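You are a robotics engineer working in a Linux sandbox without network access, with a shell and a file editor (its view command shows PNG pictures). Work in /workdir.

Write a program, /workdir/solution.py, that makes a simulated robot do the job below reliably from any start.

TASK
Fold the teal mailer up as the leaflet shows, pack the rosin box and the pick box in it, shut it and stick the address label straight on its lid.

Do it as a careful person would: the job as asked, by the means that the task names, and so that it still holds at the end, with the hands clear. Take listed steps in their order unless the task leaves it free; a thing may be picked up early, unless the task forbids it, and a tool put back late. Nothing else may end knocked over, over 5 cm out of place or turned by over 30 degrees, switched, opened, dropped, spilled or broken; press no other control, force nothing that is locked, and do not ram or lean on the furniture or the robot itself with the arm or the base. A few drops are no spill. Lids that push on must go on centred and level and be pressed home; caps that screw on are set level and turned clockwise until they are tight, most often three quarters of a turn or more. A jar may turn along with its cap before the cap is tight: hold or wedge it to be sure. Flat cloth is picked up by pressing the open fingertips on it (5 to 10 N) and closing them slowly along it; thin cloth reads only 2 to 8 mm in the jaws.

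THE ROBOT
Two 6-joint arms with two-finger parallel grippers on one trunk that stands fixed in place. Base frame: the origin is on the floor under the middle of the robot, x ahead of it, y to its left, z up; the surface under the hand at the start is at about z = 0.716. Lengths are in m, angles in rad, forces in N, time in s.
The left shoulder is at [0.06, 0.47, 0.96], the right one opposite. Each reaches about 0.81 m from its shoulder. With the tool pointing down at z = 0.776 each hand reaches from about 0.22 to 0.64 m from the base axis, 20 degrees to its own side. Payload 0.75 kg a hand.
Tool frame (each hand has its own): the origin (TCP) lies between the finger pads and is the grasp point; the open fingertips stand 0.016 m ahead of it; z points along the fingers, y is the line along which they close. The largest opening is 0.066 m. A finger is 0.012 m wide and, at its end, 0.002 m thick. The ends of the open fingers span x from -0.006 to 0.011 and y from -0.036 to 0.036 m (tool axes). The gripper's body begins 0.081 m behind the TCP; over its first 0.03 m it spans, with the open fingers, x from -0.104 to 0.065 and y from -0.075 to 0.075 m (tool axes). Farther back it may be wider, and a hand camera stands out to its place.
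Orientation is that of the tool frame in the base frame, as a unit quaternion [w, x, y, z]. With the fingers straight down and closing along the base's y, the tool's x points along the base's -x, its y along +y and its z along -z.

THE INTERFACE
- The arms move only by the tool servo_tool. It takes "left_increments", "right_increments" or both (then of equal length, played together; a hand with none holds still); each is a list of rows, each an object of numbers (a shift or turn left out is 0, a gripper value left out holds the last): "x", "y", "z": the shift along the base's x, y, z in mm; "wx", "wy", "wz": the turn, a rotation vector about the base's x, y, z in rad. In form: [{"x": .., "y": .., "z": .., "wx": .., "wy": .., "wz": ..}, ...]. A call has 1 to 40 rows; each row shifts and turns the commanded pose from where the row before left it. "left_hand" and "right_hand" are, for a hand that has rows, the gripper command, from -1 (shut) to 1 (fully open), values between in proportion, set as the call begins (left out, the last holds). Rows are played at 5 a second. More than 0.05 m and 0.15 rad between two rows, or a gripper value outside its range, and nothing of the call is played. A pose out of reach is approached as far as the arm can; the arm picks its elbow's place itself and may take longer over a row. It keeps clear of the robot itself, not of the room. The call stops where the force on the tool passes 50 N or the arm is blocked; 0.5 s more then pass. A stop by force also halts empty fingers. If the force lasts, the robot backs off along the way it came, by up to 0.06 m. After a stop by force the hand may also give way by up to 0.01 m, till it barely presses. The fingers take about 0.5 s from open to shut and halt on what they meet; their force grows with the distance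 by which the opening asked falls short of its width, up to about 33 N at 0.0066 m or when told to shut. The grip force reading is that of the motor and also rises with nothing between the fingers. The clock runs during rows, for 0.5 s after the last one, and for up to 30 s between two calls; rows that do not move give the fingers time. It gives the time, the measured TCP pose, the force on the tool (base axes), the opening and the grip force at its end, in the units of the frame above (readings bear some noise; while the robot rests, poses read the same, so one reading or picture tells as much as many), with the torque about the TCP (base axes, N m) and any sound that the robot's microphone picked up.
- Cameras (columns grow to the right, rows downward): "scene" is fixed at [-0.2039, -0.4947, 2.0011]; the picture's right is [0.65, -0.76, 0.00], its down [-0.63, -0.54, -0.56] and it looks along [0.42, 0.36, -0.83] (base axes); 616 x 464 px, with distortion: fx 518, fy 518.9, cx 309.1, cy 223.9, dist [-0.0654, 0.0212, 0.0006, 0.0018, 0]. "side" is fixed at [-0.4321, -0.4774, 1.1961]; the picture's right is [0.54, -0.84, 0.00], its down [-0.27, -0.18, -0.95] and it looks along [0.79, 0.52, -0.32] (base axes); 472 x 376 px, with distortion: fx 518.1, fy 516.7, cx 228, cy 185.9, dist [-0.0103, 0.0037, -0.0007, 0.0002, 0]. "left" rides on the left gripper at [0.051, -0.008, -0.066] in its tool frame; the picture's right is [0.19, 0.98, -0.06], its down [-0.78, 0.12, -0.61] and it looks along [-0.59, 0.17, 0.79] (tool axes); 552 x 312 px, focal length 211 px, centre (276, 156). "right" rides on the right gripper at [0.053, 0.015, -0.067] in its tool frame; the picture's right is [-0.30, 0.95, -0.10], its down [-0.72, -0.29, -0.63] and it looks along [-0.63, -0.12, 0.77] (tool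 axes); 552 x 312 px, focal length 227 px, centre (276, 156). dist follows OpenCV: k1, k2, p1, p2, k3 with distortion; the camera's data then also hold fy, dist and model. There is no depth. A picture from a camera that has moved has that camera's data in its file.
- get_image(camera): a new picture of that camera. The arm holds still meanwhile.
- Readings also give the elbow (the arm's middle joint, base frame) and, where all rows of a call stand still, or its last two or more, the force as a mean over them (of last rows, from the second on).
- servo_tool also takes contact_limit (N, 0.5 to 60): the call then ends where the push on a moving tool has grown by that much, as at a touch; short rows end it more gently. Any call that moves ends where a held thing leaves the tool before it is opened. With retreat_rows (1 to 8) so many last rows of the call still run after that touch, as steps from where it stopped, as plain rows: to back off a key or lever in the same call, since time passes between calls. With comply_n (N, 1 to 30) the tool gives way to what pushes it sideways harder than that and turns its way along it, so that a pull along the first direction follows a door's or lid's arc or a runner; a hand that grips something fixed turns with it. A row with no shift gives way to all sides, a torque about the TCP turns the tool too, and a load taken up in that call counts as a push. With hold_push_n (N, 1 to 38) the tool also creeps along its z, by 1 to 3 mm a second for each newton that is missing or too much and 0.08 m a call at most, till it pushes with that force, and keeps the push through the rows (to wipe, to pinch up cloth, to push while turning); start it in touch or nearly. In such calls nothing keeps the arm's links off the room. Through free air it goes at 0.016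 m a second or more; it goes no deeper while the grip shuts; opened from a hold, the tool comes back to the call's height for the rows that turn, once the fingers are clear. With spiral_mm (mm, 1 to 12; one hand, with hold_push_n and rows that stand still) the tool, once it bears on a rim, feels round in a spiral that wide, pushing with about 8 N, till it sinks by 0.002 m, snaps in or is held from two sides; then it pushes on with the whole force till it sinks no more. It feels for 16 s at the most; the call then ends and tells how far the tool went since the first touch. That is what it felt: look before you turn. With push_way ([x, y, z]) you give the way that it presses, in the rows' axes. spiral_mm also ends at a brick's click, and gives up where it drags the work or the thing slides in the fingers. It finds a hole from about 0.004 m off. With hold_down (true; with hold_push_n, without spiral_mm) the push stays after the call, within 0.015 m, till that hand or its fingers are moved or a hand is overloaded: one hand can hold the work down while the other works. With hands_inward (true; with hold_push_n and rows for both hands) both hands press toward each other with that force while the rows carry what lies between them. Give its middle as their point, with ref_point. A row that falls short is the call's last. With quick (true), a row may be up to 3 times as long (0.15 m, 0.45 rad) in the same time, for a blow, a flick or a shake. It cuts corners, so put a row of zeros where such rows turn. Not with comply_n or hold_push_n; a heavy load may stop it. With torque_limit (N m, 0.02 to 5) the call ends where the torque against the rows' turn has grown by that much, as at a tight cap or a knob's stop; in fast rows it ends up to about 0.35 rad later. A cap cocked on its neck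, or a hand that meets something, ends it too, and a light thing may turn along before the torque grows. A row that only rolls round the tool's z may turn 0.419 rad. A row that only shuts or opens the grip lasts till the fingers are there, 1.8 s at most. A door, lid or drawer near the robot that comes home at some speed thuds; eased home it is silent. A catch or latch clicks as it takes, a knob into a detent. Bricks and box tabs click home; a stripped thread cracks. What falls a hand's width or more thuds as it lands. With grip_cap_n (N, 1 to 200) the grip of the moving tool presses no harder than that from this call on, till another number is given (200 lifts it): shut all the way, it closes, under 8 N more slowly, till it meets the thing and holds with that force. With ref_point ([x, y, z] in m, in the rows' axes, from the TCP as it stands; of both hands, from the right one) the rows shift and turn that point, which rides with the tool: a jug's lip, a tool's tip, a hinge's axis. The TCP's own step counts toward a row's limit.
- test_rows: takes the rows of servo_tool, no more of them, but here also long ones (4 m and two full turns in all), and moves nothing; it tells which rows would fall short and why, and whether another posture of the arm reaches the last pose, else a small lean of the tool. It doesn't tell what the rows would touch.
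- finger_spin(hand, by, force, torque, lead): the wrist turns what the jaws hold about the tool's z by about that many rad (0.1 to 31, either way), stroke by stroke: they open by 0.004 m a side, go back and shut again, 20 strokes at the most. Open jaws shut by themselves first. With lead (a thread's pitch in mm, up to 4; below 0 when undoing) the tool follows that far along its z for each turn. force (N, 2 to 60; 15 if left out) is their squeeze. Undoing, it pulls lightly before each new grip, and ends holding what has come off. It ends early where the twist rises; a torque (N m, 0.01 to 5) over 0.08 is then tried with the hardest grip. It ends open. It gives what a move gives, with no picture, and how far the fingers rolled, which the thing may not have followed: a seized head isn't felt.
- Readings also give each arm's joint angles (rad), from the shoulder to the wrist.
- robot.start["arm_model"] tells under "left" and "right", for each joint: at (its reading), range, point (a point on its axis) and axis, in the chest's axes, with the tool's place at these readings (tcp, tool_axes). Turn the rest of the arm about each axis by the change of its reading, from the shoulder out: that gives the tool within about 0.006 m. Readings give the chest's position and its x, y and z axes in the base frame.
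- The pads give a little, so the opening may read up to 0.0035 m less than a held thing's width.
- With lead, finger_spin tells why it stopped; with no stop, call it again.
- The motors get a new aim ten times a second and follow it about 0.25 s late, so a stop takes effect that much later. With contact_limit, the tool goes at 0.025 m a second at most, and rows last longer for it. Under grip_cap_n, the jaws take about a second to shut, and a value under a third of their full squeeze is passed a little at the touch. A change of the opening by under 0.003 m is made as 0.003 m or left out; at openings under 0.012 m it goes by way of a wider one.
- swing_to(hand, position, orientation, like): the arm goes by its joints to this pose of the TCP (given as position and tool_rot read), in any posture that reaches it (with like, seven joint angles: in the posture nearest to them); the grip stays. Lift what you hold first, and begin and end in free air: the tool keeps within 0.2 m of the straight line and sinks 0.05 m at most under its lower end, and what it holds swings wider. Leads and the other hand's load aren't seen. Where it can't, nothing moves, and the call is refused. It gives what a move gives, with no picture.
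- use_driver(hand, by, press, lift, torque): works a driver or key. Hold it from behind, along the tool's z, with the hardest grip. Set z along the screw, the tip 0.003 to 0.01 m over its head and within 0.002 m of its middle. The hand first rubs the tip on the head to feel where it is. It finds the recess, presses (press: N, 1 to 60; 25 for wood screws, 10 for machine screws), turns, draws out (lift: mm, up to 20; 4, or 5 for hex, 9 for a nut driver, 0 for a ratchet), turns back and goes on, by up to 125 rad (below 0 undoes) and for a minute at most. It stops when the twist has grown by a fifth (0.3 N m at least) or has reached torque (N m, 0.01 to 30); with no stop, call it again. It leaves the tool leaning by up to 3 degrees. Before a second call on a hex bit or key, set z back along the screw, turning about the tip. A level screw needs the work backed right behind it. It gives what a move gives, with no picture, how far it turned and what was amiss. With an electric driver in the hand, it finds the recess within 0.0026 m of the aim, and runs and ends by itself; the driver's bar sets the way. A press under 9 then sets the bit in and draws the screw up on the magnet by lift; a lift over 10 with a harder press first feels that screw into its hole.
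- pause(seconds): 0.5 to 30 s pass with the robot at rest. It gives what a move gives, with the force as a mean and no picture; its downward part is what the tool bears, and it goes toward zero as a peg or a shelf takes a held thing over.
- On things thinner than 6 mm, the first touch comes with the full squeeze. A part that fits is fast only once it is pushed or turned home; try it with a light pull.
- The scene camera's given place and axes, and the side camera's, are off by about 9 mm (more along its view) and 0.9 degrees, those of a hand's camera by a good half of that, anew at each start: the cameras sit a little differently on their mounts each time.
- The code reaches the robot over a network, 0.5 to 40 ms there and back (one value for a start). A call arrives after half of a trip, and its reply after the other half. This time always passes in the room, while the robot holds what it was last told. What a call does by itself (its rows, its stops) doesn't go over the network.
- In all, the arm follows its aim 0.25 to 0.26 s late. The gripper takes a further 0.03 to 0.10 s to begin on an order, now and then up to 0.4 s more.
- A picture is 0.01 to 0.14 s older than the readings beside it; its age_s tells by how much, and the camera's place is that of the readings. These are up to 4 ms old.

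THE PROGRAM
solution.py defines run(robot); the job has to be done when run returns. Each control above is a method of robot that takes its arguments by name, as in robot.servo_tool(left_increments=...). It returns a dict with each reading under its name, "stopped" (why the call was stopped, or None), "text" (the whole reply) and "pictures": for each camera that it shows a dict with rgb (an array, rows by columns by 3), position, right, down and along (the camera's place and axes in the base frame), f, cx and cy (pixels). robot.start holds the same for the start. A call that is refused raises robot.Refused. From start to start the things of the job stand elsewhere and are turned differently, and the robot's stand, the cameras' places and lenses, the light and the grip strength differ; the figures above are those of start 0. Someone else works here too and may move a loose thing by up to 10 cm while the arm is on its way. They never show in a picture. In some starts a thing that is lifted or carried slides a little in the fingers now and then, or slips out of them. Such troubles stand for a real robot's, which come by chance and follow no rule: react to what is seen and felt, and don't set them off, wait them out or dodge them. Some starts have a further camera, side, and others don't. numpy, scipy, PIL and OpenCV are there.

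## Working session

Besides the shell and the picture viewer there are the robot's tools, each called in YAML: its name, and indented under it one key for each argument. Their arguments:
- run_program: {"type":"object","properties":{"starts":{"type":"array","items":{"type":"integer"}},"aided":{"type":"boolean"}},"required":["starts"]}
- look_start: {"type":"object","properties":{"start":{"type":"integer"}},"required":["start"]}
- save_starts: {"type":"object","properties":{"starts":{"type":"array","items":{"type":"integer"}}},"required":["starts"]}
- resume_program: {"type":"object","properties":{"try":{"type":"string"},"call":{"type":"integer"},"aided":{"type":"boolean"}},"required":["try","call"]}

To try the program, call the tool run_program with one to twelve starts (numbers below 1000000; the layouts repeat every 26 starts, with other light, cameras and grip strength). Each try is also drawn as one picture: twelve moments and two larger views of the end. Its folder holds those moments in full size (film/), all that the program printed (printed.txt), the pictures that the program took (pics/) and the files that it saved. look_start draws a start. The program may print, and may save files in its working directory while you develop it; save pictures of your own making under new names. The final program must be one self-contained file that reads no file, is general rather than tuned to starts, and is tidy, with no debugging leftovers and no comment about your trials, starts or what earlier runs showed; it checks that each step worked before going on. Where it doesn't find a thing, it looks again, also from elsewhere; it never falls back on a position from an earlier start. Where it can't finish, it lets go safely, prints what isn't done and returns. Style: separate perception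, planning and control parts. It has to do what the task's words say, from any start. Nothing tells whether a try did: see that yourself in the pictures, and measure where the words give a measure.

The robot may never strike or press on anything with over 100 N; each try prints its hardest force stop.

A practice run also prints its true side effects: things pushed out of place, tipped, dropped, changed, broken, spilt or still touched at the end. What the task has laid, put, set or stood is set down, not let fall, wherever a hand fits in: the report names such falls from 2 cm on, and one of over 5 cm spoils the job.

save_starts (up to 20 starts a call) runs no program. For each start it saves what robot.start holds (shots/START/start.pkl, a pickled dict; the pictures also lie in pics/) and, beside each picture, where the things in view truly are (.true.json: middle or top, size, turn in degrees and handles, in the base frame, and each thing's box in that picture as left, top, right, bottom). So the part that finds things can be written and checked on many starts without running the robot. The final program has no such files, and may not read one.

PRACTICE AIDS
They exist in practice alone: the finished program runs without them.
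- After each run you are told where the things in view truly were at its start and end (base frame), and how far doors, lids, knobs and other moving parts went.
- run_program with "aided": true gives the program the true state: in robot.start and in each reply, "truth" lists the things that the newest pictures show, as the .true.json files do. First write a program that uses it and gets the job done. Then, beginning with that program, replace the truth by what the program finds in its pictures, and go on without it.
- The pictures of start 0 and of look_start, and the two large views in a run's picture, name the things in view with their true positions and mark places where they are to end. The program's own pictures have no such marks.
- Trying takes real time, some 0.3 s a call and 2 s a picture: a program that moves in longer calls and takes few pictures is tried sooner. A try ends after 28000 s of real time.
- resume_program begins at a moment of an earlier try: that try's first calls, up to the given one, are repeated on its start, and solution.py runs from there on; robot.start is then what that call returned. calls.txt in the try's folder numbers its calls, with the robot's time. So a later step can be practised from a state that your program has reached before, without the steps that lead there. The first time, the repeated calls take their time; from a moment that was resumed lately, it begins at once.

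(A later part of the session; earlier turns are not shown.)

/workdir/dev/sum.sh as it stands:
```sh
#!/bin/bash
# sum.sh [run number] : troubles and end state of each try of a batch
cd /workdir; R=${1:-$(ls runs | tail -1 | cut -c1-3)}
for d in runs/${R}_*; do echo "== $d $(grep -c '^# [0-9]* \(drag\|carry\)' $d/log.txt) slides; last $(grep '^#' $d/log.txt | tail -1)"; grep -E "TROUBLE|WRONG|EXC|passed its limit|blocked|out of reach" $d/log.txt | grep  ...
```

run_program:
  starts: [2,6,13,7,23,3,0,19]
  aided: true

```text
start 2: the program ran to its end; ended at 1443 s after 776 calls; force stops 0; side effects: none; picture: runs/063_start2/film.png
truly, at the start (base frame, m): teal mailer middle [0.346, -0.091, 0.73], turned -128.0 degrees; rosin box middle [0.319, 0.278, 0.74], turned -120.0 degrees; teal mailer inside top [0.349, -0.094, 0.732], turned -128.0 degrees; pick box middle [0.414, 0.218, 0.738], turned -131.0 degrees; address label middle [0.234, -0.382, 0.804], turned -88.0 degrees; teal mailer right back ear middle [0.342, -0.233, 0.73], turned to 0.0 degrees (shut 90.0, open 0.0); teal mailer right lid wing middle [0.415, -0.278, 0.73], turned to 0.0 degrees (shut 90.0, open 0.0); teal mailer right outer wall middle [0.269, -0.19, 0.73], turned to -0.0 degrees (shut 90.0, open 0.0); teal mailer back wall middle [0.413, -0.144, 0.73], turned to -0.0 degrees (shut 90.0, open 0.0); teal mailer right wall top middle [0.248, -0.217, 0.73], turned to 0.0 degrees (shut 90.0, open 0.0); label feeder middle [0.274, -0.38, 0.766], turned -88.0 degrees; teal mailer lid middle [0.48, -0.195, 0.73], turned to -0.0 degrees (shut 90.0, open 0.0); teal mailer right inner wall middle [0.227, -0.244, 0.73], turned to 0.0 degrees (shut 90.0, open 0.0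); teal mailer left front ear middle [0.35, 0.05, 0.73], turned to -0.0 degrees (shut 90.0, open 0.0); teal mailer front wall middle [0.279, -0.039, 0.73], turned to 0.0 degrees (shut 90.0, open 0.0); teal mailer right front ear middle [0.21, -0.129, 0.73], turned to -0.0 degrees (shut 90.0, open 0.0)
truly, at the end (base frame, m): address label middle [0.234, -0.382, 0.804], turned -88.0 degrees; label feeder middle [0.274, -0.38, 0.766], turned -88.0 degrees; teal mailer left wall top middle [0.374, 0.096, 0.793], turned to 93.1 degrees (shut 90.0, open 0.0); teal mailer left outer wall middle [0.374, 0.099, 0.762], turned to 89.6 degrees (shut 90.0, open 0.0); teal mailer left inner wall middle [0.375, 0.092, 0.762], turned to 86.2 degrees (shut 90.0, open 0.0); teal mailer left lid wing middle [0.376, 0.087, 0.768], turned to 92.3 degrees (shut 90.0, open 0.0); teal mailer lid middle [0.381, 0.006, 0.791], turned to 91.2 degrees (shut 90.0, open 0.0); teal mailer front wall middle [0.327, 0.002, 0.761], turned to 89.2 degrees (shut 90.0, open 0.0); teal mailer back wall middle [0.434, 0.009, 0.762], turned to 91.2 degrees (shut 90.0, open 0.0); teal mailer right lid wing middle [0.388, -0.074, 0.768], turned to 94.4 degrees (shut 90.0, open 0.0); teal mailer right wall top middle [0.388, -0.084, 0.793], turned to 93.6 degrees (shut 90.0, open 0.0); teal mailer right inner wall middle [0.387, -0.081, 0.762], turned to 85.7 degrees (shut 90.0, open 0.0); teal mailer right outer wall middle [0.388, -0.088, 0.762], turned to 89.6 degrees (shut 90.0, open 0.0); mailer leaflet middle [0.65, 0.289, 0.861], turned -116.0 degrees
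truly, parts that move: teal mailer right back ear turns from 90 (shut) to 0 (open) degrees: 0 at the start, -32 to 166.1 on the way, 89.8 at the end; teal mailer right lid wing turns from 90 (shut) to 0 (open) degrees: 0 at the start, -1.1 to 172 on the way, 94.4 at the end; teal mailer right outer wall turns from 90 (shut) to 0 (open) degrees: -0 at the start, -0.1 to 90.5 on the way, 89.6 at the end; teal mailer back wall turns from 90 (shut) to 0 (open) degrees: -0 at the start, -0 to 149.7 on the way, 91.2 at the end; teal mailer right wall top turns from 90 (shut) to 0 (open) degrees: 0 at the start, -0.2 to 95.3 on the way, 93.6 at the end; teal mailer lid turns from 90 (shut) to 0 (open) degrees: -0 at the start, -3.8 to 91.3 on the way, 91.2 at the end; teal mailer right inner wall turns from 90 (shut) to 0 (open) degrees: 0 at the start, -0.1 to 112.5 on the way, 85.7 at the end; teal mailer left front ear turns from 90 (shut) to 0 (open) degrees: -0 at the start, -47.4 to 166 on the way, 89.7 at the end
Trying again to raise the back wall: the back crease is at -1 degrees.
Trying again to lay the label on the lid: a move was cut short.
Trying again to lay the label on the lid: a move was cut short.
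Trying again to lay the label on the lid: a move was cut short.
Trying again to lay the label on the lid: a move was cut short.

start 6: the program ran to its end; ended at 1386 s after 658 calls; force stops 0; side effects: none; picture: runs/063_start6/film.png
truly, at the start (base frame, m): teal mailer middle [0.29, -0.133, 0.719], turned -85.0 degrees; rosin box middle [0.231, 0.133, 0.729], turned -71.0 degrees; teal mailer inside top [0.294, -0.132, 0.721], turned -85.0 degrees; pick box middle [0.398, 0.095, 0.728], turned -173.0 degrees; address label middle [0.273, -0.479, 0.793], turned -59.0 degrees; label feeder middle [0.308, -0.459, 0.755], turned -59.0 degrees; teal mailer right inner wall middle [0.307, -0.326, 0.719], turned to 0.0 degrees (shut 90.0, open 0.0); teal mailer left back ear middle [0.364, -0.012, 0.719], turned to 0.0 degrees (shut 90.0, open 0.0); teal mailer left inner wall middle [0.273, 0.061, 0.719], turned to 0.0 degrees (shut 90.0, open 0.0); teal mailer left wall top middle [0.276, 0.027, 0.719], turned to 0.0 degrees (shut 90.0, open 0.0); teal mailer left outer wall middle [0.279, -0.008, 0.719], turned to -0.0 degrees (shut 90.0, open 0.0); teal mailer right wall top middle [0.304, -0.292, 0.719], turned to 0.0 degrees (shut 90.0, open 0.0); teal mailer right back ear middle [0.384, -0.238, 0.719], turned to 0.0 degrees (shut 90.0, open 0.0); teal mailer left lid wing middle [0.45, -0.013, 0.719], turned to 0.0 degrees (shut 90.0, open 0.0); teal mailer right lid wing middle [0.468, -0.222, 0.719], turned to 0.0 degrees (shut 90.0, open 0.0); teal mailer right outer wall middle [0.301, -0.257, 0.719], turned to -0.0 degrees (shut 90.0, open 0.0)
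truly, at the end (base frame, m): address label middle [0.377, -0.023, 0.782], turned -82.0 degrees; teal mailer left wall top middle [0.357, 0.089, 0.782], turned to 93.3 degrees (shut 90.0, open 0.0); teal mailer right wall top middle [0.386, -0.089, 0.782], turned to 93.3 degrees (shut 90.0, open 0.0); teal mailer left outer wall middle [0.356, 0.093, 0.751], turned to 89.6 degrees (shut 90.0, open 0.0); teal mailer right outer wall middle [0.386, -0.092, 0.751], turned to 89.6 degrees (shut 90.0, open 0.0); teal mailer left inner wall middle [0.357, 0.086, 0.751], turned to 86.1 degrees (shut 90.0, open 0.0); teal mailer left lid wing middle [0.36, 0.081, 0.757], turned to 91.4 degrees (shut 90.0, open 0.0); teal mailer right inner wall middle [0.385, -0.085, 0.751], turned to 86.1 degrees (shut 90.0, open 0.0); teal mailer right lid wing middle [0.385, -0.079, 0.757], turned to 93.2 degrees (shut 90.0, open 0.0); label feeder middle [0.308, -0.459, 0.755], turned -59.0 degrees; teal mailer lid middle [0.372, 0.0, 0.78], turned to 91.4 degrees (shut 90.0, open 0.0); teal mailer front wall middle [0.318, -0.008, 0.75], turned to 89.4 degrees (shut 90.0, open 0.0); mailer leaflet middle [0.533, 0.399, 0.85], turned -88.0 degrees
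truly, parts that move: teal mailer right inner wall turns from 90 (shut) to 0 (open) degrees: 0 at the start, -0.1 to 110.8 on the way, 86.1 at the end; teal mailer left back ear turns from 90 (shut) to 0 (open) degrees: 0 at the start, -33.5 to 166.6 on the way, 89.5 at the end; teal mailer left inner wall turns from 90 (shut) to 0 (open) degrees: 0 at the start, 0 to 109.4 on the way, 86.1 at the end; teal mailer left wall top turns from 90 (shut) to 0 (open) degrees: 0 at the start, -0.3 to 95.1 on the way, 93.3 at the end; teal mailer left outer wall turns from 90 (shut) to 0 (open) degrees: -0 at the start, -0.1 to 91.6 on the way, 89.6 at the end; teal mailer right wall top turns from 90 (shut) to 0 (open) degrees: 0 at the start, -0.2 to 98.3 on the way, 93.3 at the end; teal mailer right back ear turns from 90 (shut) to 0 (open) degrees: 0 at the start, -30.7 to 166.3 on the way, 89.5 at the end; teal mailer left lid wing turns from 90 (shut) to 0 (open) degrees: 0 at the start, -1.5 to 164.7 on the way, 91.4 at the end

start 13: the program ran to its end; ended at 1271 s after 660 calls; force stops 0; side effects: none; picture: runs/063_start13/film.png
truly, at the start (base frame, m): teal mailer middle [0.331, 0.014, 0.727], turned -101.0 degrees; rosin box middle [0.228, 0.272, 0.736], turned -67.0 degrees; teal mailer inside top [0.335, 0.013, 0.729], turned -101.0 degrees; pick box middle [0.398, 0.339, 0.735], turned 32.0 degrees; address label middle [0.462, -0.254, 0.801], turned -101.0 degrees; teal mailer right outer wall middle [0.308, -0.109, 0.727], turned to -0.0 degrees (shut 90.0, open 0.0); teal mailer right wall top middle [0.301, -0.143, 0.727], turned to 0.0 degrees (shut 90.0, open 0.0); teal mailer right back ear middle [0.393, -0.113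, 0.727], turned to 0.0 degrees (shut 90.0, open 0.0); teal mailer right inner wall middle [0.295, -0.177, 0.727], turned to 0.0 degrees (shut 90.0, open 0.0); teal mailer right front ear middle [0.227, -0.082, 0.727], turned to -0.0 degrees (shut 90.0, open 0.0); teal mailer back wall middle [0.415, -0.002, 0.727], turned to -0.0 degrees (shut 90.0, open 0.0); teal mailer right lid wing middle [0.478, -0.12, 0.727], turned to 0.0 degrees (shut 90.0, open 0.0); teal mailer front wall middle [0.247, 0.03, 0.727], turned to 0.0 degrees (shut 90.0, open 0.0); teal mailer lid middle [0.497, -0.017, 0.727], turned to -0.0 degrees (shut 90.0, open 0.0); label feeder middle [0.502, -0.262, 0.763], turned -101.0 degrees; teal mailer left inner wall middle [0.366, 0.205, 0.727], turned to 0.0 degrees (shut 90.0, open 0.0)
truly, at the end (base frame, m): pick box middle [0.379, 0.023, 0.738], turned -94.0 degrees; address label middle [0.462, -0.254, 0.801], turned -101.0 degrees; teal mailer right wall top middle [0.375, -0.047, 0.79], turned to 93.4 degrees (shut 90.0, open 0.0); teal mailer left wall top middle [0.385, 0.134, 0.79], turned to 93.1 degrees (shut 90.0, open 0.0); teal mailer left lid wing middle [0.381, 0.125, 0.778], turned to 92.0 degrees (shut 90.0, open 0.0); teal mailer right lid wing middle [0.372, -0.037, 0.778], turned to 94.0 degrees (shut 90.0, open 0.0); teal mailer right outer wall middle [0.375, -0.05, 0.759], turned to 89.6 degrees (shut 90.0, open 0.0); teal mailer left outer wall middle [0.385, 0.137, 0.759], turned to 89.6 degrees (shut 90.0, open 0.0); teal mailer tuck flap middle [0.33, 0.046, 0.783], turned to 99.9 degrees (shut 90.0, open 0.0); teal mailer lid middle [0.381, 0.043, 0.801], turned to 77.4 degrees (shut 90.0, open 0.0); label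 feeder middle [0.502, -0.262, 0.763], turned -101.0 degrees; teal mailer front wall middle [0.326, 0.046, 0.758], turned to 89.3 degrees (shut 90.0, open 0.0); teal mailer back wall middle [0.433, 0.041, 0.759], turned to 91.0 degrees (shut 90.0, open 0.0); mailer leaflet middle [0.55, 0.561, 0.858], turned -75.0 degrees
truly, parts that move: teal mailer right outer wall turns from 90 (shut) to 0 (open) degrees: -0 at the start, -0.1 to 90.4 on the way, 89.6 at the end; teal mailer right wall top turns from 90 (shut) to 0 (open) degrees: 0 at the start, -0.1 to 98.5 on the way, 93.4 at the end; teal mailer right back ear turns from 90 (shut) to 0 (open) degrees: 0 at the start, -34.3 to 164.5 on the way, 89.5 at the end; teal mailer right inner wall turns from 90 (shut) to 0 (open) degrees: 0 at the start, -0.1 to 119 on the way, 85.9 at the end; teal mailer right front ear turns from 90 (shut) to 0 (open) degrees: -0 at the start, -23.4 to 165.6 on the way, 89.5 at the end; teal mailer back wall turns from 90 (shut) to 0 (open) degrees: -0 at the start, -0 to 149.6 on the way, 91 at the end; teal mailer right lid wing turns from 90 (shut) to 0 (open) degrees: 0 at the start, -1.5 to 169.2 on the way, 94 at the end; teal mailer front wall turns from 90 (shut) to 0 (open) degrees: 0 at the start, 0 to 146.6 on the way, 89.3 at the end
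Trying again to shut the lid: the lid crease is at 77 degrees.
Trying again to shut the lid: the lid crease is at 78 degrees.
Trying again to shut the lid: the lid crease is at 78 degrees.
Trying again to shut the lid: the lid crease is at 78 degrees.

start 7: the program ran to its end; ended at 1310 s after 640 calls; force stops 0; side effects: none; picture: runs/063_start7/film.png
truly, at the start (base frame, m): teal mailer middle [0.283, -0.007, 0.722], turned -63.0 degrees; rosin box middle [0.273, 0.249, 0.731], turned -117.0 degrees; teal mailer inside top [0.287, -0.005, 0.724], turned -63.0 degrees; pick box middle [0.363, 0.273, 0.731], turned -54.0 degrees; address label middle [0.373, -0.358, 0.796], turned -94.0 degrees; teal mailer left lid wing middle [0.386, 0.164, 0.722], turned to 0.0 degrees (shut 90.0, open 0.0); teal mailer left back ear middle [0.306, 0.133, 0.722], turned to 0.0 degrees (shut 90.0, open 0.0); teal mailer right outer wall middle [0.34, -0.118, 0.722], turned to -0.0 degrees (shut 90.0, open 0.0); teal mailer lid middle [0.434, 0.07, 0.722], turned to -0.0 degrees (shut 90.0, open 0.0); teal mailer right wall top middle [0.356, -0.149, 0.722], turned to 0.0 degrees (shut 90.0, open 0.0); teal mailer right inner wall middle [0.372, -0.18, 0.722], turned to 0.0 degrees (shut 90.0, open 0.0); teal mailer right front ear middle [0.26, -0.147, 0.722], turned to -0.0 degrees (shut 90.0, open 0.0); teal mailer tuck flap middle [0.505, 0.107, 0.722], turned to -0.0 degrees (shut 90.0, open 0.0); teal mailer right back ear middle [0.41, -0.07, 0.722], turned to 0.0 degrees (shut 90.0, open 0.0); teal mailer back wall middle [0.359, 0.032, 0.722], turned to -0.0 degrees (shut 90.0, open 0.0); teal mailer left outer wall middle [0.226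, 0.104, 0.722], turned to -0.0 degrees (shut 90.0, open 0.0)
truly, at the end (base frame, m): address label middle [0.354, 0.003, 0.785], turned -90.0 degrees; teal mailer left wall top middle [0.349, 0.115, 0.785], turned to 92.9 degrees (shut 90.0, open 0.0); teal mailer right wall top middle [0.354, -0.065, 0.785], turned to 93.1 degrees (shut 90.0, open 0.0); teal mailer right outer wall middle [0.354, -0.069, 0.754], turned to 89.6 degrees (shut 90.0, open 0.0); teal mailer left outer wall middle [0.349, 0.118, 0.754], turned to 89.6 degrees (shut 90.0, open 0.0); teal mailer right inner wall middle [0.354, -0.062, 0.754], turned to 86.2 degrees (shut 90.0, open 0.0); teal mailer left inner wall middle [0.349, 0.111, 0.754], turned to 86.5 degrees (shut 90.0, open 0.0); teal mailer right lid wing middle [0.355, -0.057, 0.76], turned to 91.3 degrees (shut 90.0, open 0.0); teal mailer left lid wing middle [0.351, 0.106, 0.76], turned to 91.4 degrees (shut 90.0, open 0.0); label feeder middle [0.414, -0.362, 0.758], turned -94.0 degrees; teal mailer lid middle [0.352, 0.025, 0.783], turned to 91.4 degrees (shut 90.0, open 0.0); teal mailer front wall middle [0.297, 0.023, 0.753], turned to 89.3 degrees (shut 90.0, open 0.0); mailer leaflet middle [0.535, 0.46, 0.853], turned -88.0 degrees
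truly, parts that move: teal mailer left lid wing turns from 90 (shut) to 0 (open) degrees: 0 at the start, -27.3 to 164.6 on the way, 91.4 at the end; teal mailer left back ear turns from 90 (shut) to 0 (open) degrees: 0 at the start, -34.1 to 165.8 on the way, 89.5 at the end; teal mailer right outer wall turns from 90 (shut) to 0 (open) degrees: -0 at the start, -0.1 to 90.5 on the way, 89.6 at the end; teal mailer lid turns from 90 (shut) to 0 (open) degrees: -0 at the start, -3.2 to 91.5 on the way, 91.4 at the end; teal mailer right wall top turns from 90 (shut) to 0 (open) degrees: 0 at the start, 0 to 96.5 on the way, 93.1 at the end; teal mailer right inner wall turns from 90 (shut) to 0 (open) degrees: 0 at the start, 0 to 118.8 on the way, 86.2 at the end; teal mailer right front ear turns from 90 (shut) to 0 (open) degrees: -0 at the start, -50.2 to 165 on the way, 89.5 at the end; teal mailer tuck flap turns from 90 (shut) to 0 (open) degrees: -0 at the start, -0 to 144.2 on the way, 88.2 at the end
Trying again to raise the back wall: the pick box is not where it was.

start 23: the program ran to its end; ended at 1016 s after 533 calls; force stops 0; side effects: kit mailer right side is still touched; picture: runs/063_start23/film.png
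truly, at the start (base frame, m): teal mailer middle [0.343, 0.006, 0.727], turned -114.0 degrees; rosin box middle [0.415, 0.316, 0.736], turned -117.0 degrees; teal mailer inside top [0.346, 0.005, 0.728], turned -114.0 degrees; pick box middle [0.513, 0.281, 0.735], turned 27.0 degrees; address label middle [0.234, -0.259, 0.801], turned -119.0 degrees; teal mailer left inner wall middle [0.421, 0.184, 0.727], turned to 0.0 degrees (shut 90.0, open 0.0); teal mailer left front ear middle [0.312, 0.145, 0.727], turned to -0.0 degrees (shut 90.0, open 0.0); teal mailer left wall top middle [0.407, 0.153, 0.727], turned to 0.0 degrees (shut 90.0, open 0.0); teal mailer left outer wall middle [0.393, 0.121, 0.727], turned to -0.0 degrees (shut 90.0, open 0.0); teal mailer right outer wall middle [0.292, -0.108, 0.727], turned to -0.0 degrees (shut 90.0, open 0.0); teal mailer right front ear middle [0.22, -0.064, 0.727], turned to -0.0 degrees (shut 90.0, open 0.0); teal mailer front wall middle [0.265, 0.041, 0.727], turned to 0.0 degrees (shut 90.0, open 0.0); teal mailer right wall top middle [0.278, -0.14, 0.727], turned to 0.0 degrees (shut 90.0, open 0.0); teal mailer right back ear middle [0.374, -0.132, 0.727], turned to 0.0 degrees (shut 90.0, open 0.0); teal mailer right inner wall middle [0.264, -0.171, 0.727], turned to 0.0 degrees (shut 90.0, open 0.0); teal mailer back wall middle [0.421, -0.028, 0.727], turned to -0.0 degrees (shut 90.0, open 0.0)
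truly, at the end (base frame, m): teal mailer middle [0.405, 0.016, 0.727], turned -93.0 degrees; rosin box middle [0.413, 0.378, 0.736], turned -117.0 degrees; teal mailer inside top [0.409, 0.016, 0.729], turned -93.0 degrees; pick box middle [0.558, 0.343, 0.735], turned 27.0 degrees; address label middle [0.234, -0.259, 0.801], turned -119.0 degrees; teal mailer right wall top middle [0.396, -0.144, 0.727], turned to 1.4 degrees (shut 90.0, open 0.0); teal mailer right outer wall middle [0.398, -0.109, 0.727], turned to -0.1 degrees (shut 90.0, open 0.0); teal mailer right inner wall middle [0.394, -0.178, 0.728], turned to -0.2 degrees (shut 90.0, open 0.0); teal mailer left inner wall middle [0.411, 0.117, 0.791], turned to 71.8 degrees (shut 90.0, open 0.0); teal mailer right front ear middle [0.364, -0.07, 0.761], turned to 93.4 degrees (shut 90.0, open 0.0); teal mailer right back ear middle [0.435, -0.074, 0.76], turned to 93.5 degrees (shut 90.0, open 0.0); teal mailer left wall top middle [0.413, 0.147, 0.78], turned to 41.4 degrees (shut 90.0, open 0.0); teal mailer left lid wing middle [0.481, 0.117, 0.842], turned to 1.0 degrees (shut 90.0, open 0.0); teal mailer left front ear middle [0.375, 0.109, 0.761], turned to 86.4 degrees (shut 90.0, open 0.0); teal mailer left outer wall middle [0.412, 0.128, 0.752], turned to 52.3 degrees (shut 90.0, open 0.0); teal mailer left back ear middle [0.445, 0.104, 0.76], turned to 88.4 degrees (shut 90.0, open 0.0)
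truly, parts that move: teal mailer left inner wall turns from 90 (shut) to 0 (open) degrees: 0 at the start, -0.1 to 120.6 on the way, 71.8 at the end; teal mailer left front ear turns from 90 (shut) to 0 (open) degrees: -0 at the start, -1 to 166 on the way, 86.4 at the end; teal mailer left wall top turns from 90 (shut) to 0 (open) degrees: 0 at the start, -0.1 to 73.7 on the way, 41.4 at the end; teal mailer left outer wall turns from 90 (shut) to 0 (open) degrees: -0 at the start, -0.1 to 92.2 on the way, 52.3 at the end; teal mailer right outer wall turns from 90 (shut) to 0 (open) degrees: -0 at the start, -0.1 to 4.9 on the way, -0.1 at the end; teal mailer right front ear turns from 90 (shut) to 0 (open) degrees: -0 at the start, -0.1 to 165.6 on the way, 93.4 at the end; teal mailer front wall turns from 90 (shut) to 0 (open) degrees: 0 at the start, 0 to 133.9 on the way, 81.4 at the end; teal mailer right wall top turns from 90 (shut) to 0 (open) degrees: 0 at the start, 0 to 1.4 on the way, 1.4 at the end
Trying again to roll the left side wall in: the tabs did not click into their slots.
Trying again to roll the left side wall in: the tabs did not click into their slots.
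Trying again to roll the left side wall in: the tabs did not click into their slots.
Trying again to roll the left side wall in: the tabs did not click into their slots.

start 3: the program ran to its end; ended at 2005 s after 1026 calls; force stops 0; side effects: none; picture: runs/063_start3/film.png
truly, at the start (base frame, m): teal mailer middle [0.329, -0.173, 0.724], turned -88.0 degrees; rosin box middle [0.344, 0.181, 0.733], turned -124.0 degrees; teal mailer inside top [0.333, -0.173, 0.726], turned -88.0 degrees; pick box middle [0.439, 0.17, 0.732], turned 140.0 degrees; address label middle [0.272, -0.466, 0.798], turned -111.0 degrees; teal mailer right back ear middle [0.417, -0.284, 0.724], turned to 0.0 degrees (shut 90.0, open 0.0); teal mailer right outer wall middle [0.334, -0.298, 0.724], turned to -0.0 degrees (shut 90.0, open 0.0); teal mailer right wall top middle [0.335, -0.333, 0.724], turned to 0.0 degrees (shut 90.0, open 0.0); teal mailer right lid wing middle [0.502, -0.272, 0.724], turned to 0.0 degrees (shut 90.0, open 0.0); teal mailer left inner wall middle [0.322, 0.021, 0.724], turned to 0.0 degrees (shut 90.0, open 0.0); teal mailer right inner wall middle [0.336, -0.367, 0.724], turned to 0.0 degrees (shut 90.0, open 0.0); teal mailer back wall middle [0.415, -0.17, 0.724], turned to -0.0 degrees (shut 90.0, open 0.0); teal mailer left wall top middle [0.323, -0.014, 0.724], turned to 0.0 degrees (shut 90.0, open 0.0); teal mailer left outer wall middle [0.324, -0.049, 0.724], turned to -0.0 degrees (shut 90.0, open 0.0); teal mailer lid middle [0.498, -0.167, 0.724], turned to -0.0 degrees (shut 90.0, open 0.0); teal mailer right front ear middle [0.249, -0.29, 0.724], turned to -0.0 degrees (shut 90.0, open 0.0)
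truly, at the end (base frame, m): pick box middle [0.4, -0.02, 0.735], turned -90.0 degrees; address label middle [0.272, -0.466, 0.798], turned -111.0 degrees; label feeder middle [0.31, -0.48, 0.76], turned -111.0 degrees; teal mailer left wall top middle [0.401, 0.092, 0.787], turned to 91.6 degrees (shut 90.0, open 0.0); teal mailer left lid wing middle [0.398, 0.082, 0.775], turned to 93.2 degrees (shut 90.0, open 0.0); teal mailer left outer wall middle [0.401, 0.095, 0.756], turned to 89.6 degrees (shut 90.0, open 0.0); teal mailer tuck flap middle [0.351, 0.002, 0.781], turned to 99.3 degrees (shut 90.0, open 0.0); teal mailer lid middle [0.403, 0.001, 0.798], turned to 77.6 degrees (shut 90.0, open 0.0); teal mailer front wall middle [0.346, 0.002, 0.755], turned to 89.1 degrees (shut 90.0, open 0.0); teal mailer back wall middle [0.455, 0.001, 0.756], turned to 90.4 degrees (shut 90.0, open 0.0); teal mailer right lid wing middle [0.398, -0.079, 0.775], turned to 92.8 degrees (shut 90.0, open 0.0); teal mailer right wall top middle [0.4, -0.089, 0.787], turned to 92.5 degrees (shut 90.0, open 0.0); teal mailer right outer wall middle [0.4, -0.092, 0.756], turned to 89.6 degrees (shut 90.0, open 0.0)
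truly, parts that move: teal mailer right back ear turns from 90 (shut) to 0 (open) degrees: 0 at the start, -31.8 to 165.7 on the way, 89.5 at the end; teal mailer right outer wall turns from 90 (shut) to 0 (open) degrees: -0 at the start, -0.1 to 90.5 on the way, 89.6 at the end; teal mailer right wall top turns from 90 (shut) to 0 (open) degrees: 0 at the start, -0.5 to 98.4 on the way, 92.5 at the end; teal mailer right lid wing turns from 90 (shut) to 0 (open) degrees: 0 at the start, -1.9 to 166.4 on the way, 92.8 at the end; teal mailer left inner wall turns from 90 (shut) to 0 (open) degrees: 0 at the start, -0.1 to 118.9 on the way, 86.8 at the end; teal mailer right inner wall turns from 90 (shut) to 0 (open) degrees: 0 at the start, -0.1 to 118 on the way, 86 at the end; teal mailer back wall turns from 90 (shut) to 0 (open) degrees: -0 at the start, -0 to 149.6 on the way, 90.4 at the end; teal mailer left wall top turns from 90 (shut) to 0 (open) degrees: 0 at the start, -0.3 to 94.5 on the way, 91.6 at the end
Trying again to lay the label on the lid: a move was cut short.
Trying again to lay the label on the lid: a move was cut short.
Trying again to lay the label on the lid: a move was cut short.
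Trying again to lay the label on the lid: a move was cut short.

start 0: the program ran to its end; ended at 339 s after 213 calls; force stops 0; side effects: none; picture: runs/063_start0/film.png
truly, at the start (base frame, m): teal mailer middle [0.327, -0.073, 0.718], turned -140.0 degrees; rosin box middle [0.394, 0.195, 0.727], turned -141.0 degrees; teal mailer inside top [0.33, -0.076, 0.719], turned -140.0 degrees; pick box middle [0.488, 0.203, 0.726], turned -116.0 degrees; address label middle [0.288, -0.418, 0.791], turned -102.0 degrees; teal mailer back wall middle [0.382, -0.139, 0.718], turned to -0.0 degrees (shut 90.0, open 0.0); teal mailer lid middle [0.435, -0.204, 0.718], turned to -0.0 degrees (shut 90.0, open 0.0); teal mailer right back ear middle [0.293, -0.21, 0.718], turned to 0.0 degrees (shut 90.0, open 0.0); teal mailer right lid wing middle [0.354, -0.271, 0.718], turned to 0.0 degrees (shut 90.0, open 0.0); teal mailer left back ear middle [0.468, -0.065, 0.718], turned to 0.0 degrees (shut 90.0, open 0.0); teal mailer left lid wing middle [0.516, -0.137, 0.718], turned to 0.0 degrees (shut 90.0, open 0.0); teal mailer tuck flap middle [0.486, -0.265, 0.718], turned to -0.0 degrees (shut 90.0, open 0.0); teal mailer right outer wall middle [0.231, -0.153, 0.718], turned to -0.0 degrees (shut 90.0, open 0.0); teal mailer left front ear middle [0.361, 0.064, 0.718], turned to -0.0 degrees (shut 90.0, open 0.0); teal mailer right wall top middle [0.204, -0.175, 0.718], turned to 0.0 degrees (shut 90.0, open 0.0); teal mailer left outer wall middle [0.424, 0.007, 0.718], turned to -0.0 degrees (shut 90.0, open 0.0)
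truly, at the end (base frame, m): teal mailer middle [0.327, -0.073, 0.718], turned -140.0 degrees; rosin box middle [0.407, 0.351, 0.727], turned -102.0 degrees; teal mailer inside top [0.33, -0.076, 0.719], turned -140.0 degrees; pick box middle [0.503, 0.32, 0.726], turned -116.0 degrees; label feeder middle [0.328, -0.427, 0.754], turned -102.0 degrees; teal mailer right lid wing middle [0.354, -0.271, 0.718], turned to 0.0 degrees (shut 90.0, open 0.0); teal mailer right back ear middle [0.293, -0.21, 0.718], turned to 0.0 degrees (shut 90.0, open 0.0); teal mailer right wall top middle [0.204, -0.175, 0.718], turned to 0.0 degrees (shut 90.0, open 0.0); teal mailer right inner wall middle [0.177, -0.197, 0.718], turned to 0.0 degrees (shut 90.0, open 0.0); teal mailer right outer wall middle [0.231, -0.153, 0.718], turned to -0.0 degrees (shut 90.0, open 0.0); teal mailer lid middle [0.435, -0.204, 0.718], turned to -0.0 degrees (shut 90.0, open 0.0); teal mailer back wall middle [0.382, -0.139, 0.718], turned to -0.0 degrees (shut 90.0, open 0.0); teal mailer tuck flap middle [0.486, -0.265, 0.718], turned to -0.0 degrees (shut 90.0, open 0.0); teal mailer right front ear middle [0.186, -0.081, 0.718], turned to -0.0 degrees (shut 90.0, open 0.0); teal mailer left front ear middle [0.361, 0.064, 0.718], turned to -0.0 degrees (shut 90.0, open 0.0); teal mailer left lid wing middle [0.516, -0.137, 0.718], turned to 0.0 degrees (shut 90.0, open 0.0)
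truly, parts that move: teal mailer back wall turns from 90 (shut) to 0 (open) degrees: -0 at the start, -0 to -0 on the way, -0 at the end; teal mailer lid turns from 90 (shut) to 0 (open) degrees: -0 at the start, -0 to -0 on the way, -0 at the end; teal mailer right back ear turns from 90 (shut) to 0 (open) degrees: 0 at the start, 0 to 0 on the way, 0 at the end; teal mailer right lid wing turns from 90 (shut) to 0 (open) degrees: 0 at the start, 0 to 0 on the way, 0 at the end; teal mailer left back ear turns from 90 (shut) to 0 (open) degrees: 0 at the start, 0 to 0 on the way, 0 at the end; teal mailer left lid wing turns from 90 (shut) to 0 (open) degrees: 0 at the start, 0 to 0 on the way, 0 at the end; teal mailer tuck flap turns from 90 (shut) to 0 (open) degrees: -0 at the start, -0 to -0 on the way, -0 at the end; teal mailer right outer wall turns from 90 (shut) to 0 (open) degrees: -0 at the start, -0 to -0 on the way, -0 at the end
Trying again to raise the back wall: the left hand cannot reach where it has to go.
Trying again to fold the back wall: the left hand cannot reach where it has to go.
Trying again to fold the back wall: the left hand cannot reach where it has to go.
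Trying again to fold the back wall: the left hand cannot reach where it has to go.
Trying again to fold the back wall: the left hand cannot reach where it has to go.

start 19: the program ran to its end; ended at 1189 s after 629 calls; force stops 0; side effects: none; picture: runs/063_start19/film.png
truly, at the start (base frame, m): teal mailer middle [0.309, 0.104, 0.723], turned -87.0 degrees; rosin box middle [0.378, 0.304, 0.732], turned -77.0 degrees; teal mailer inside top [0.313, 0.104, 0.724], turned -87.0 degrees; pick box middle [0.477, 0.3, 0.732], turned -99.0 degrees; address label middle [0.271, -0.239, 0.796], turned -125.0 degrees; teal mailer right wall top middle [0.318, -0.055, 0.723], turned to 0.0 degrees (shut 90.0, open 0.0); teal mailer right inner wall middle [0.32, -0.09, 0.723], turned to 0.0 degrees (shut 90.0, open 0.0); teal mailer right outer wall middle [0.316, -0.021, 0.723], turned to -0.0 degrees (shut 90.0, open 0.0); teal mailer right back ear middle [0.4, -0.004, 0.723], turned to 0.0 degrees (shut 90.0, open 0.0); teal mailer right front ear middle [0.232, -0.014, 0.723], turned to -0.0 degrees (shut 90.0, open 0.0); teal mailer right lid wing middle [0.484, 0.01, 0.723], turned to 0.0 degrees (shut 90.0, open 0.0); label feeder middle [0.304, -0.262, 0.759], turned -125.0 degrees; teal mailer back wall middle [0.394, 0.109, 0.723], turned to -0.0 degrees (shut 90.0, open 0.0); teal mailer front wall middle [0.224, 0.099, 0.723], turned to 0.0 degrees (shut 90.0, open 0.0); teal mailer lid middle [0.478, 0.114, 0.723], turned to -0.0 degrees (shut 90.0, open 0.0); teal mailer left lid wing middle [0.472, 0.219, 0.723], turned to 0.0 degrees (shut 90.0, open 0.0)
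truly, at the end (base frame, m): address label middle [0.271, -0.239, 0.796], turned -125.0 degrees; label feeder middle [0.304, -0.262, 0.759], turned -125.0 degrees; teal mailer right wall top middle [0.405, -0.072, 0.786], turned to 93.5 degrees (shut 90.0, open 0.0); teal mailer left wall top middle [0.403, 0.109, 0.786], turned to 93.1 degrees (shut 90.0, open 0.0); teal mailer right outer wall middle [0.405, -0.075, 0.755], turned to 89.6 degrees (shut 90.0, open 0.0); teal mailer left outer wall middle [0.403, 0.112, 0.755], turned to 89.6 degrees (shut 90.0, open 0.0); teal mailer right inner wall middle [0.405, -0.068, 0.754], turned to 85.8 degrees (shut 90.0, open 0.0); teal mailer left inner wall middle [0.403, 0.105, 0.754], turned to 86.3 degrees (shut 90.0, open 0.0); teal mailer left lid wing middle [0.404, 0.099, 0.761], turned to 93.7 degrees (shut 90.0, open 0.0); teal mailer right lid wing middle [0.406, -0.062, 0.761], turned to 94.4 degrees (shut 90.0, open 0.0); teal mailer lid middle [0.404, 0.019, 0.784], turned to 91.1 degrees (shut 90.0, open 0.0); teal mailer front wall middle [0.35, 0.018, 0.754], turned to 89.2 degrees (shut 90.0, open 0.0); teal mailer back wall middle [0.457, 0.019, 0.754], turned to 91.2 degrees (shut 90.0, open 0.0)
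truly, parts that move: teal mailer right wall top turns from 90 (shut) to 0 (open) degrees: 0 at the start, -0.1 to 95.5 on the way, 93.5 at the end; teal mailer right inner wall turns from 90 (shut) to 0 (open) degrees: 0 at the start, -0.2 to 119.1 on the way, 85.8 at the end; teal mailer right outer wall turns from 90 (shut) to 0 (open) degrees: -0 at the start, -0.1 to 90.5 on the way, 89.6 at the end; teal mailer right back ear turns from 90 (shut) to 0 (open) degrees: 0 at the start, -34.9 to 166.7 on the way, 89.5 at the end; teal mailer right front ear turns from 90 (shut) to 0 (open) degrees: -0 at the start, -28.6 to 167.3 on the way, 89.5 at the end; teal mailer right lid wing turns from 90 (shut) to 0 (open) degrees: 0 at the start, -3.7 to 166.6 on the way, 94.4 at the end; teal mailer back wall turns from 90 (shut) to 0 (open) degrees: -0 at the start, -0 to 149.7 on the way, 91.2 at the end; teal mailer front wall turns from 90 (shut) to 0 (open) degrees: 0 at the start, 0 to 148.7 on the way, 89.2 at the end
Trying again to lay the label on the lid: the left hand cannot reach where it has to go.
Trying again to lay the label on the lid: the left hand cannot reach where it has to go.
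Trying again to lay the label on the lid: the left hand cannot reach where it has to go.
Trying again to lay the label on the lid: the left hand cannot reach where it has to go.
```

```bash
cd /workdir; HEAD=7 dev/sum.sh
```

```text
== runs/063_start0 6 slides; last # 213 drag 450,-71/-106
TROUBLE 87 the left hand cannot reach where it has to go < swing drag
  WRONG back 41 is -0
TROUBLE 117 the left hand cannot reach where it has to go < swing drag
  WRONG back 34 is -0 LW -43 is 0 RW -12 is 0
TROUBLE 141 the left hand cannot reach where it has to go < swing park
TROUBLE 141 the left hand cannot reach where it has to go < swing drag
  WRONG back 34 is -0 LW -43 is 0 RW -12 is 0
== runs/063_start13 4 slides; last # 649 shut_lid left
TROUBLE 496 the lid crease is at 77 degrees < inspect do_next_step
TROUBLE 537 the lid crease is at 78 degrees < inspect do_next_step
TROUBLE 578 the lid crease is at 78 degrees < inspect do_next_step
TROUBLE 619 the lid crease is at 78 degrees < inspect do_next_step
TROUBLE 660 the lid crease is at 78 degrees < inspect do_next_step
EXC Trouble('the lid crease is at 78 degrees') work>do_next_step>inspect>check
== runs/063_start19 4 slides; last # 629 lay_label left
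TROUBLE 509 the left hand cannot reach where it has to go < swing take_label
  WRONG front 98 is 89
  WRONG front 98 is 89
TROUBLE 539 the left hand cannot reach where it has to go < swing take_label
  WRONG front 99 is 89
  WRONG front 99 is 89
TROUBLE 569 the left hand cannot reach where it has to go < swing take_label
== runs/063_start2 4 slides; last # 771 lay_label right
TROUBLE 178 the back crease is at -1 degrees < inspect do_next_step
  WRONG RW 104 is 94
  WRONG front 98 is 89
636 R 430,-207,116 e-6,5,-1 w20.4 | right hand out of reach, approached as far as the arm can: row 4 (row 4: the arm would meet the robot's 
TROUBLE 636 a move was cut short < take_label lay_label
  WRONG front 99 is 89
  WRONG front 99 is 89
== runs/063_start23 3 slides; last # 517 lock_side left
  WRONG front 91 is 79
  WRONG front 91 is 79
TROUBLE 310 the tabs did not click into their slots < lock_side fold_side
  WRONG LI 40 is 68
  WRONG LT 70 is 42 LI 40 is 68
  WRONG LT 70 is 42 LI 40 is 68
TROUBLE 366 the tabs did not click into their slots < lock_side fold_side
== runs/063_start3 41 slides; last # 1021 lay_label right
  WRONG front 97 is 89
  WRONG front 98 is 89
  WRONG front 98 is 89
  WRONG front 98 is 89
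  WRONG front 98 is 89
  WRONG front 98 is 90
  WRONG front 98 is 89
== runs/063_start6 14 slides; last # 645 press_label left
== runs/063_start7 9 slides; last # 627 press_label left
TROUBLE 63 the pick box is not where it was < take_box clear_boxes
```

```bash
cd /workdir && wc -l src/*.py && ls runs | tail -12
```

```text
    97 src/a_geometry.py
   204 src/b_models.py
   603 src/c_perception.py
   209 src/d_control.py
   208 src/e_planning.py
   599 src/f_skills.py
   219 src/g_job.py
  2139 total
059_start7
060_start6
061_start6
062_start2
063_start0
063_start13
063_start19
063_start2
063_start23
063_start3
063_start6
063_start7
```

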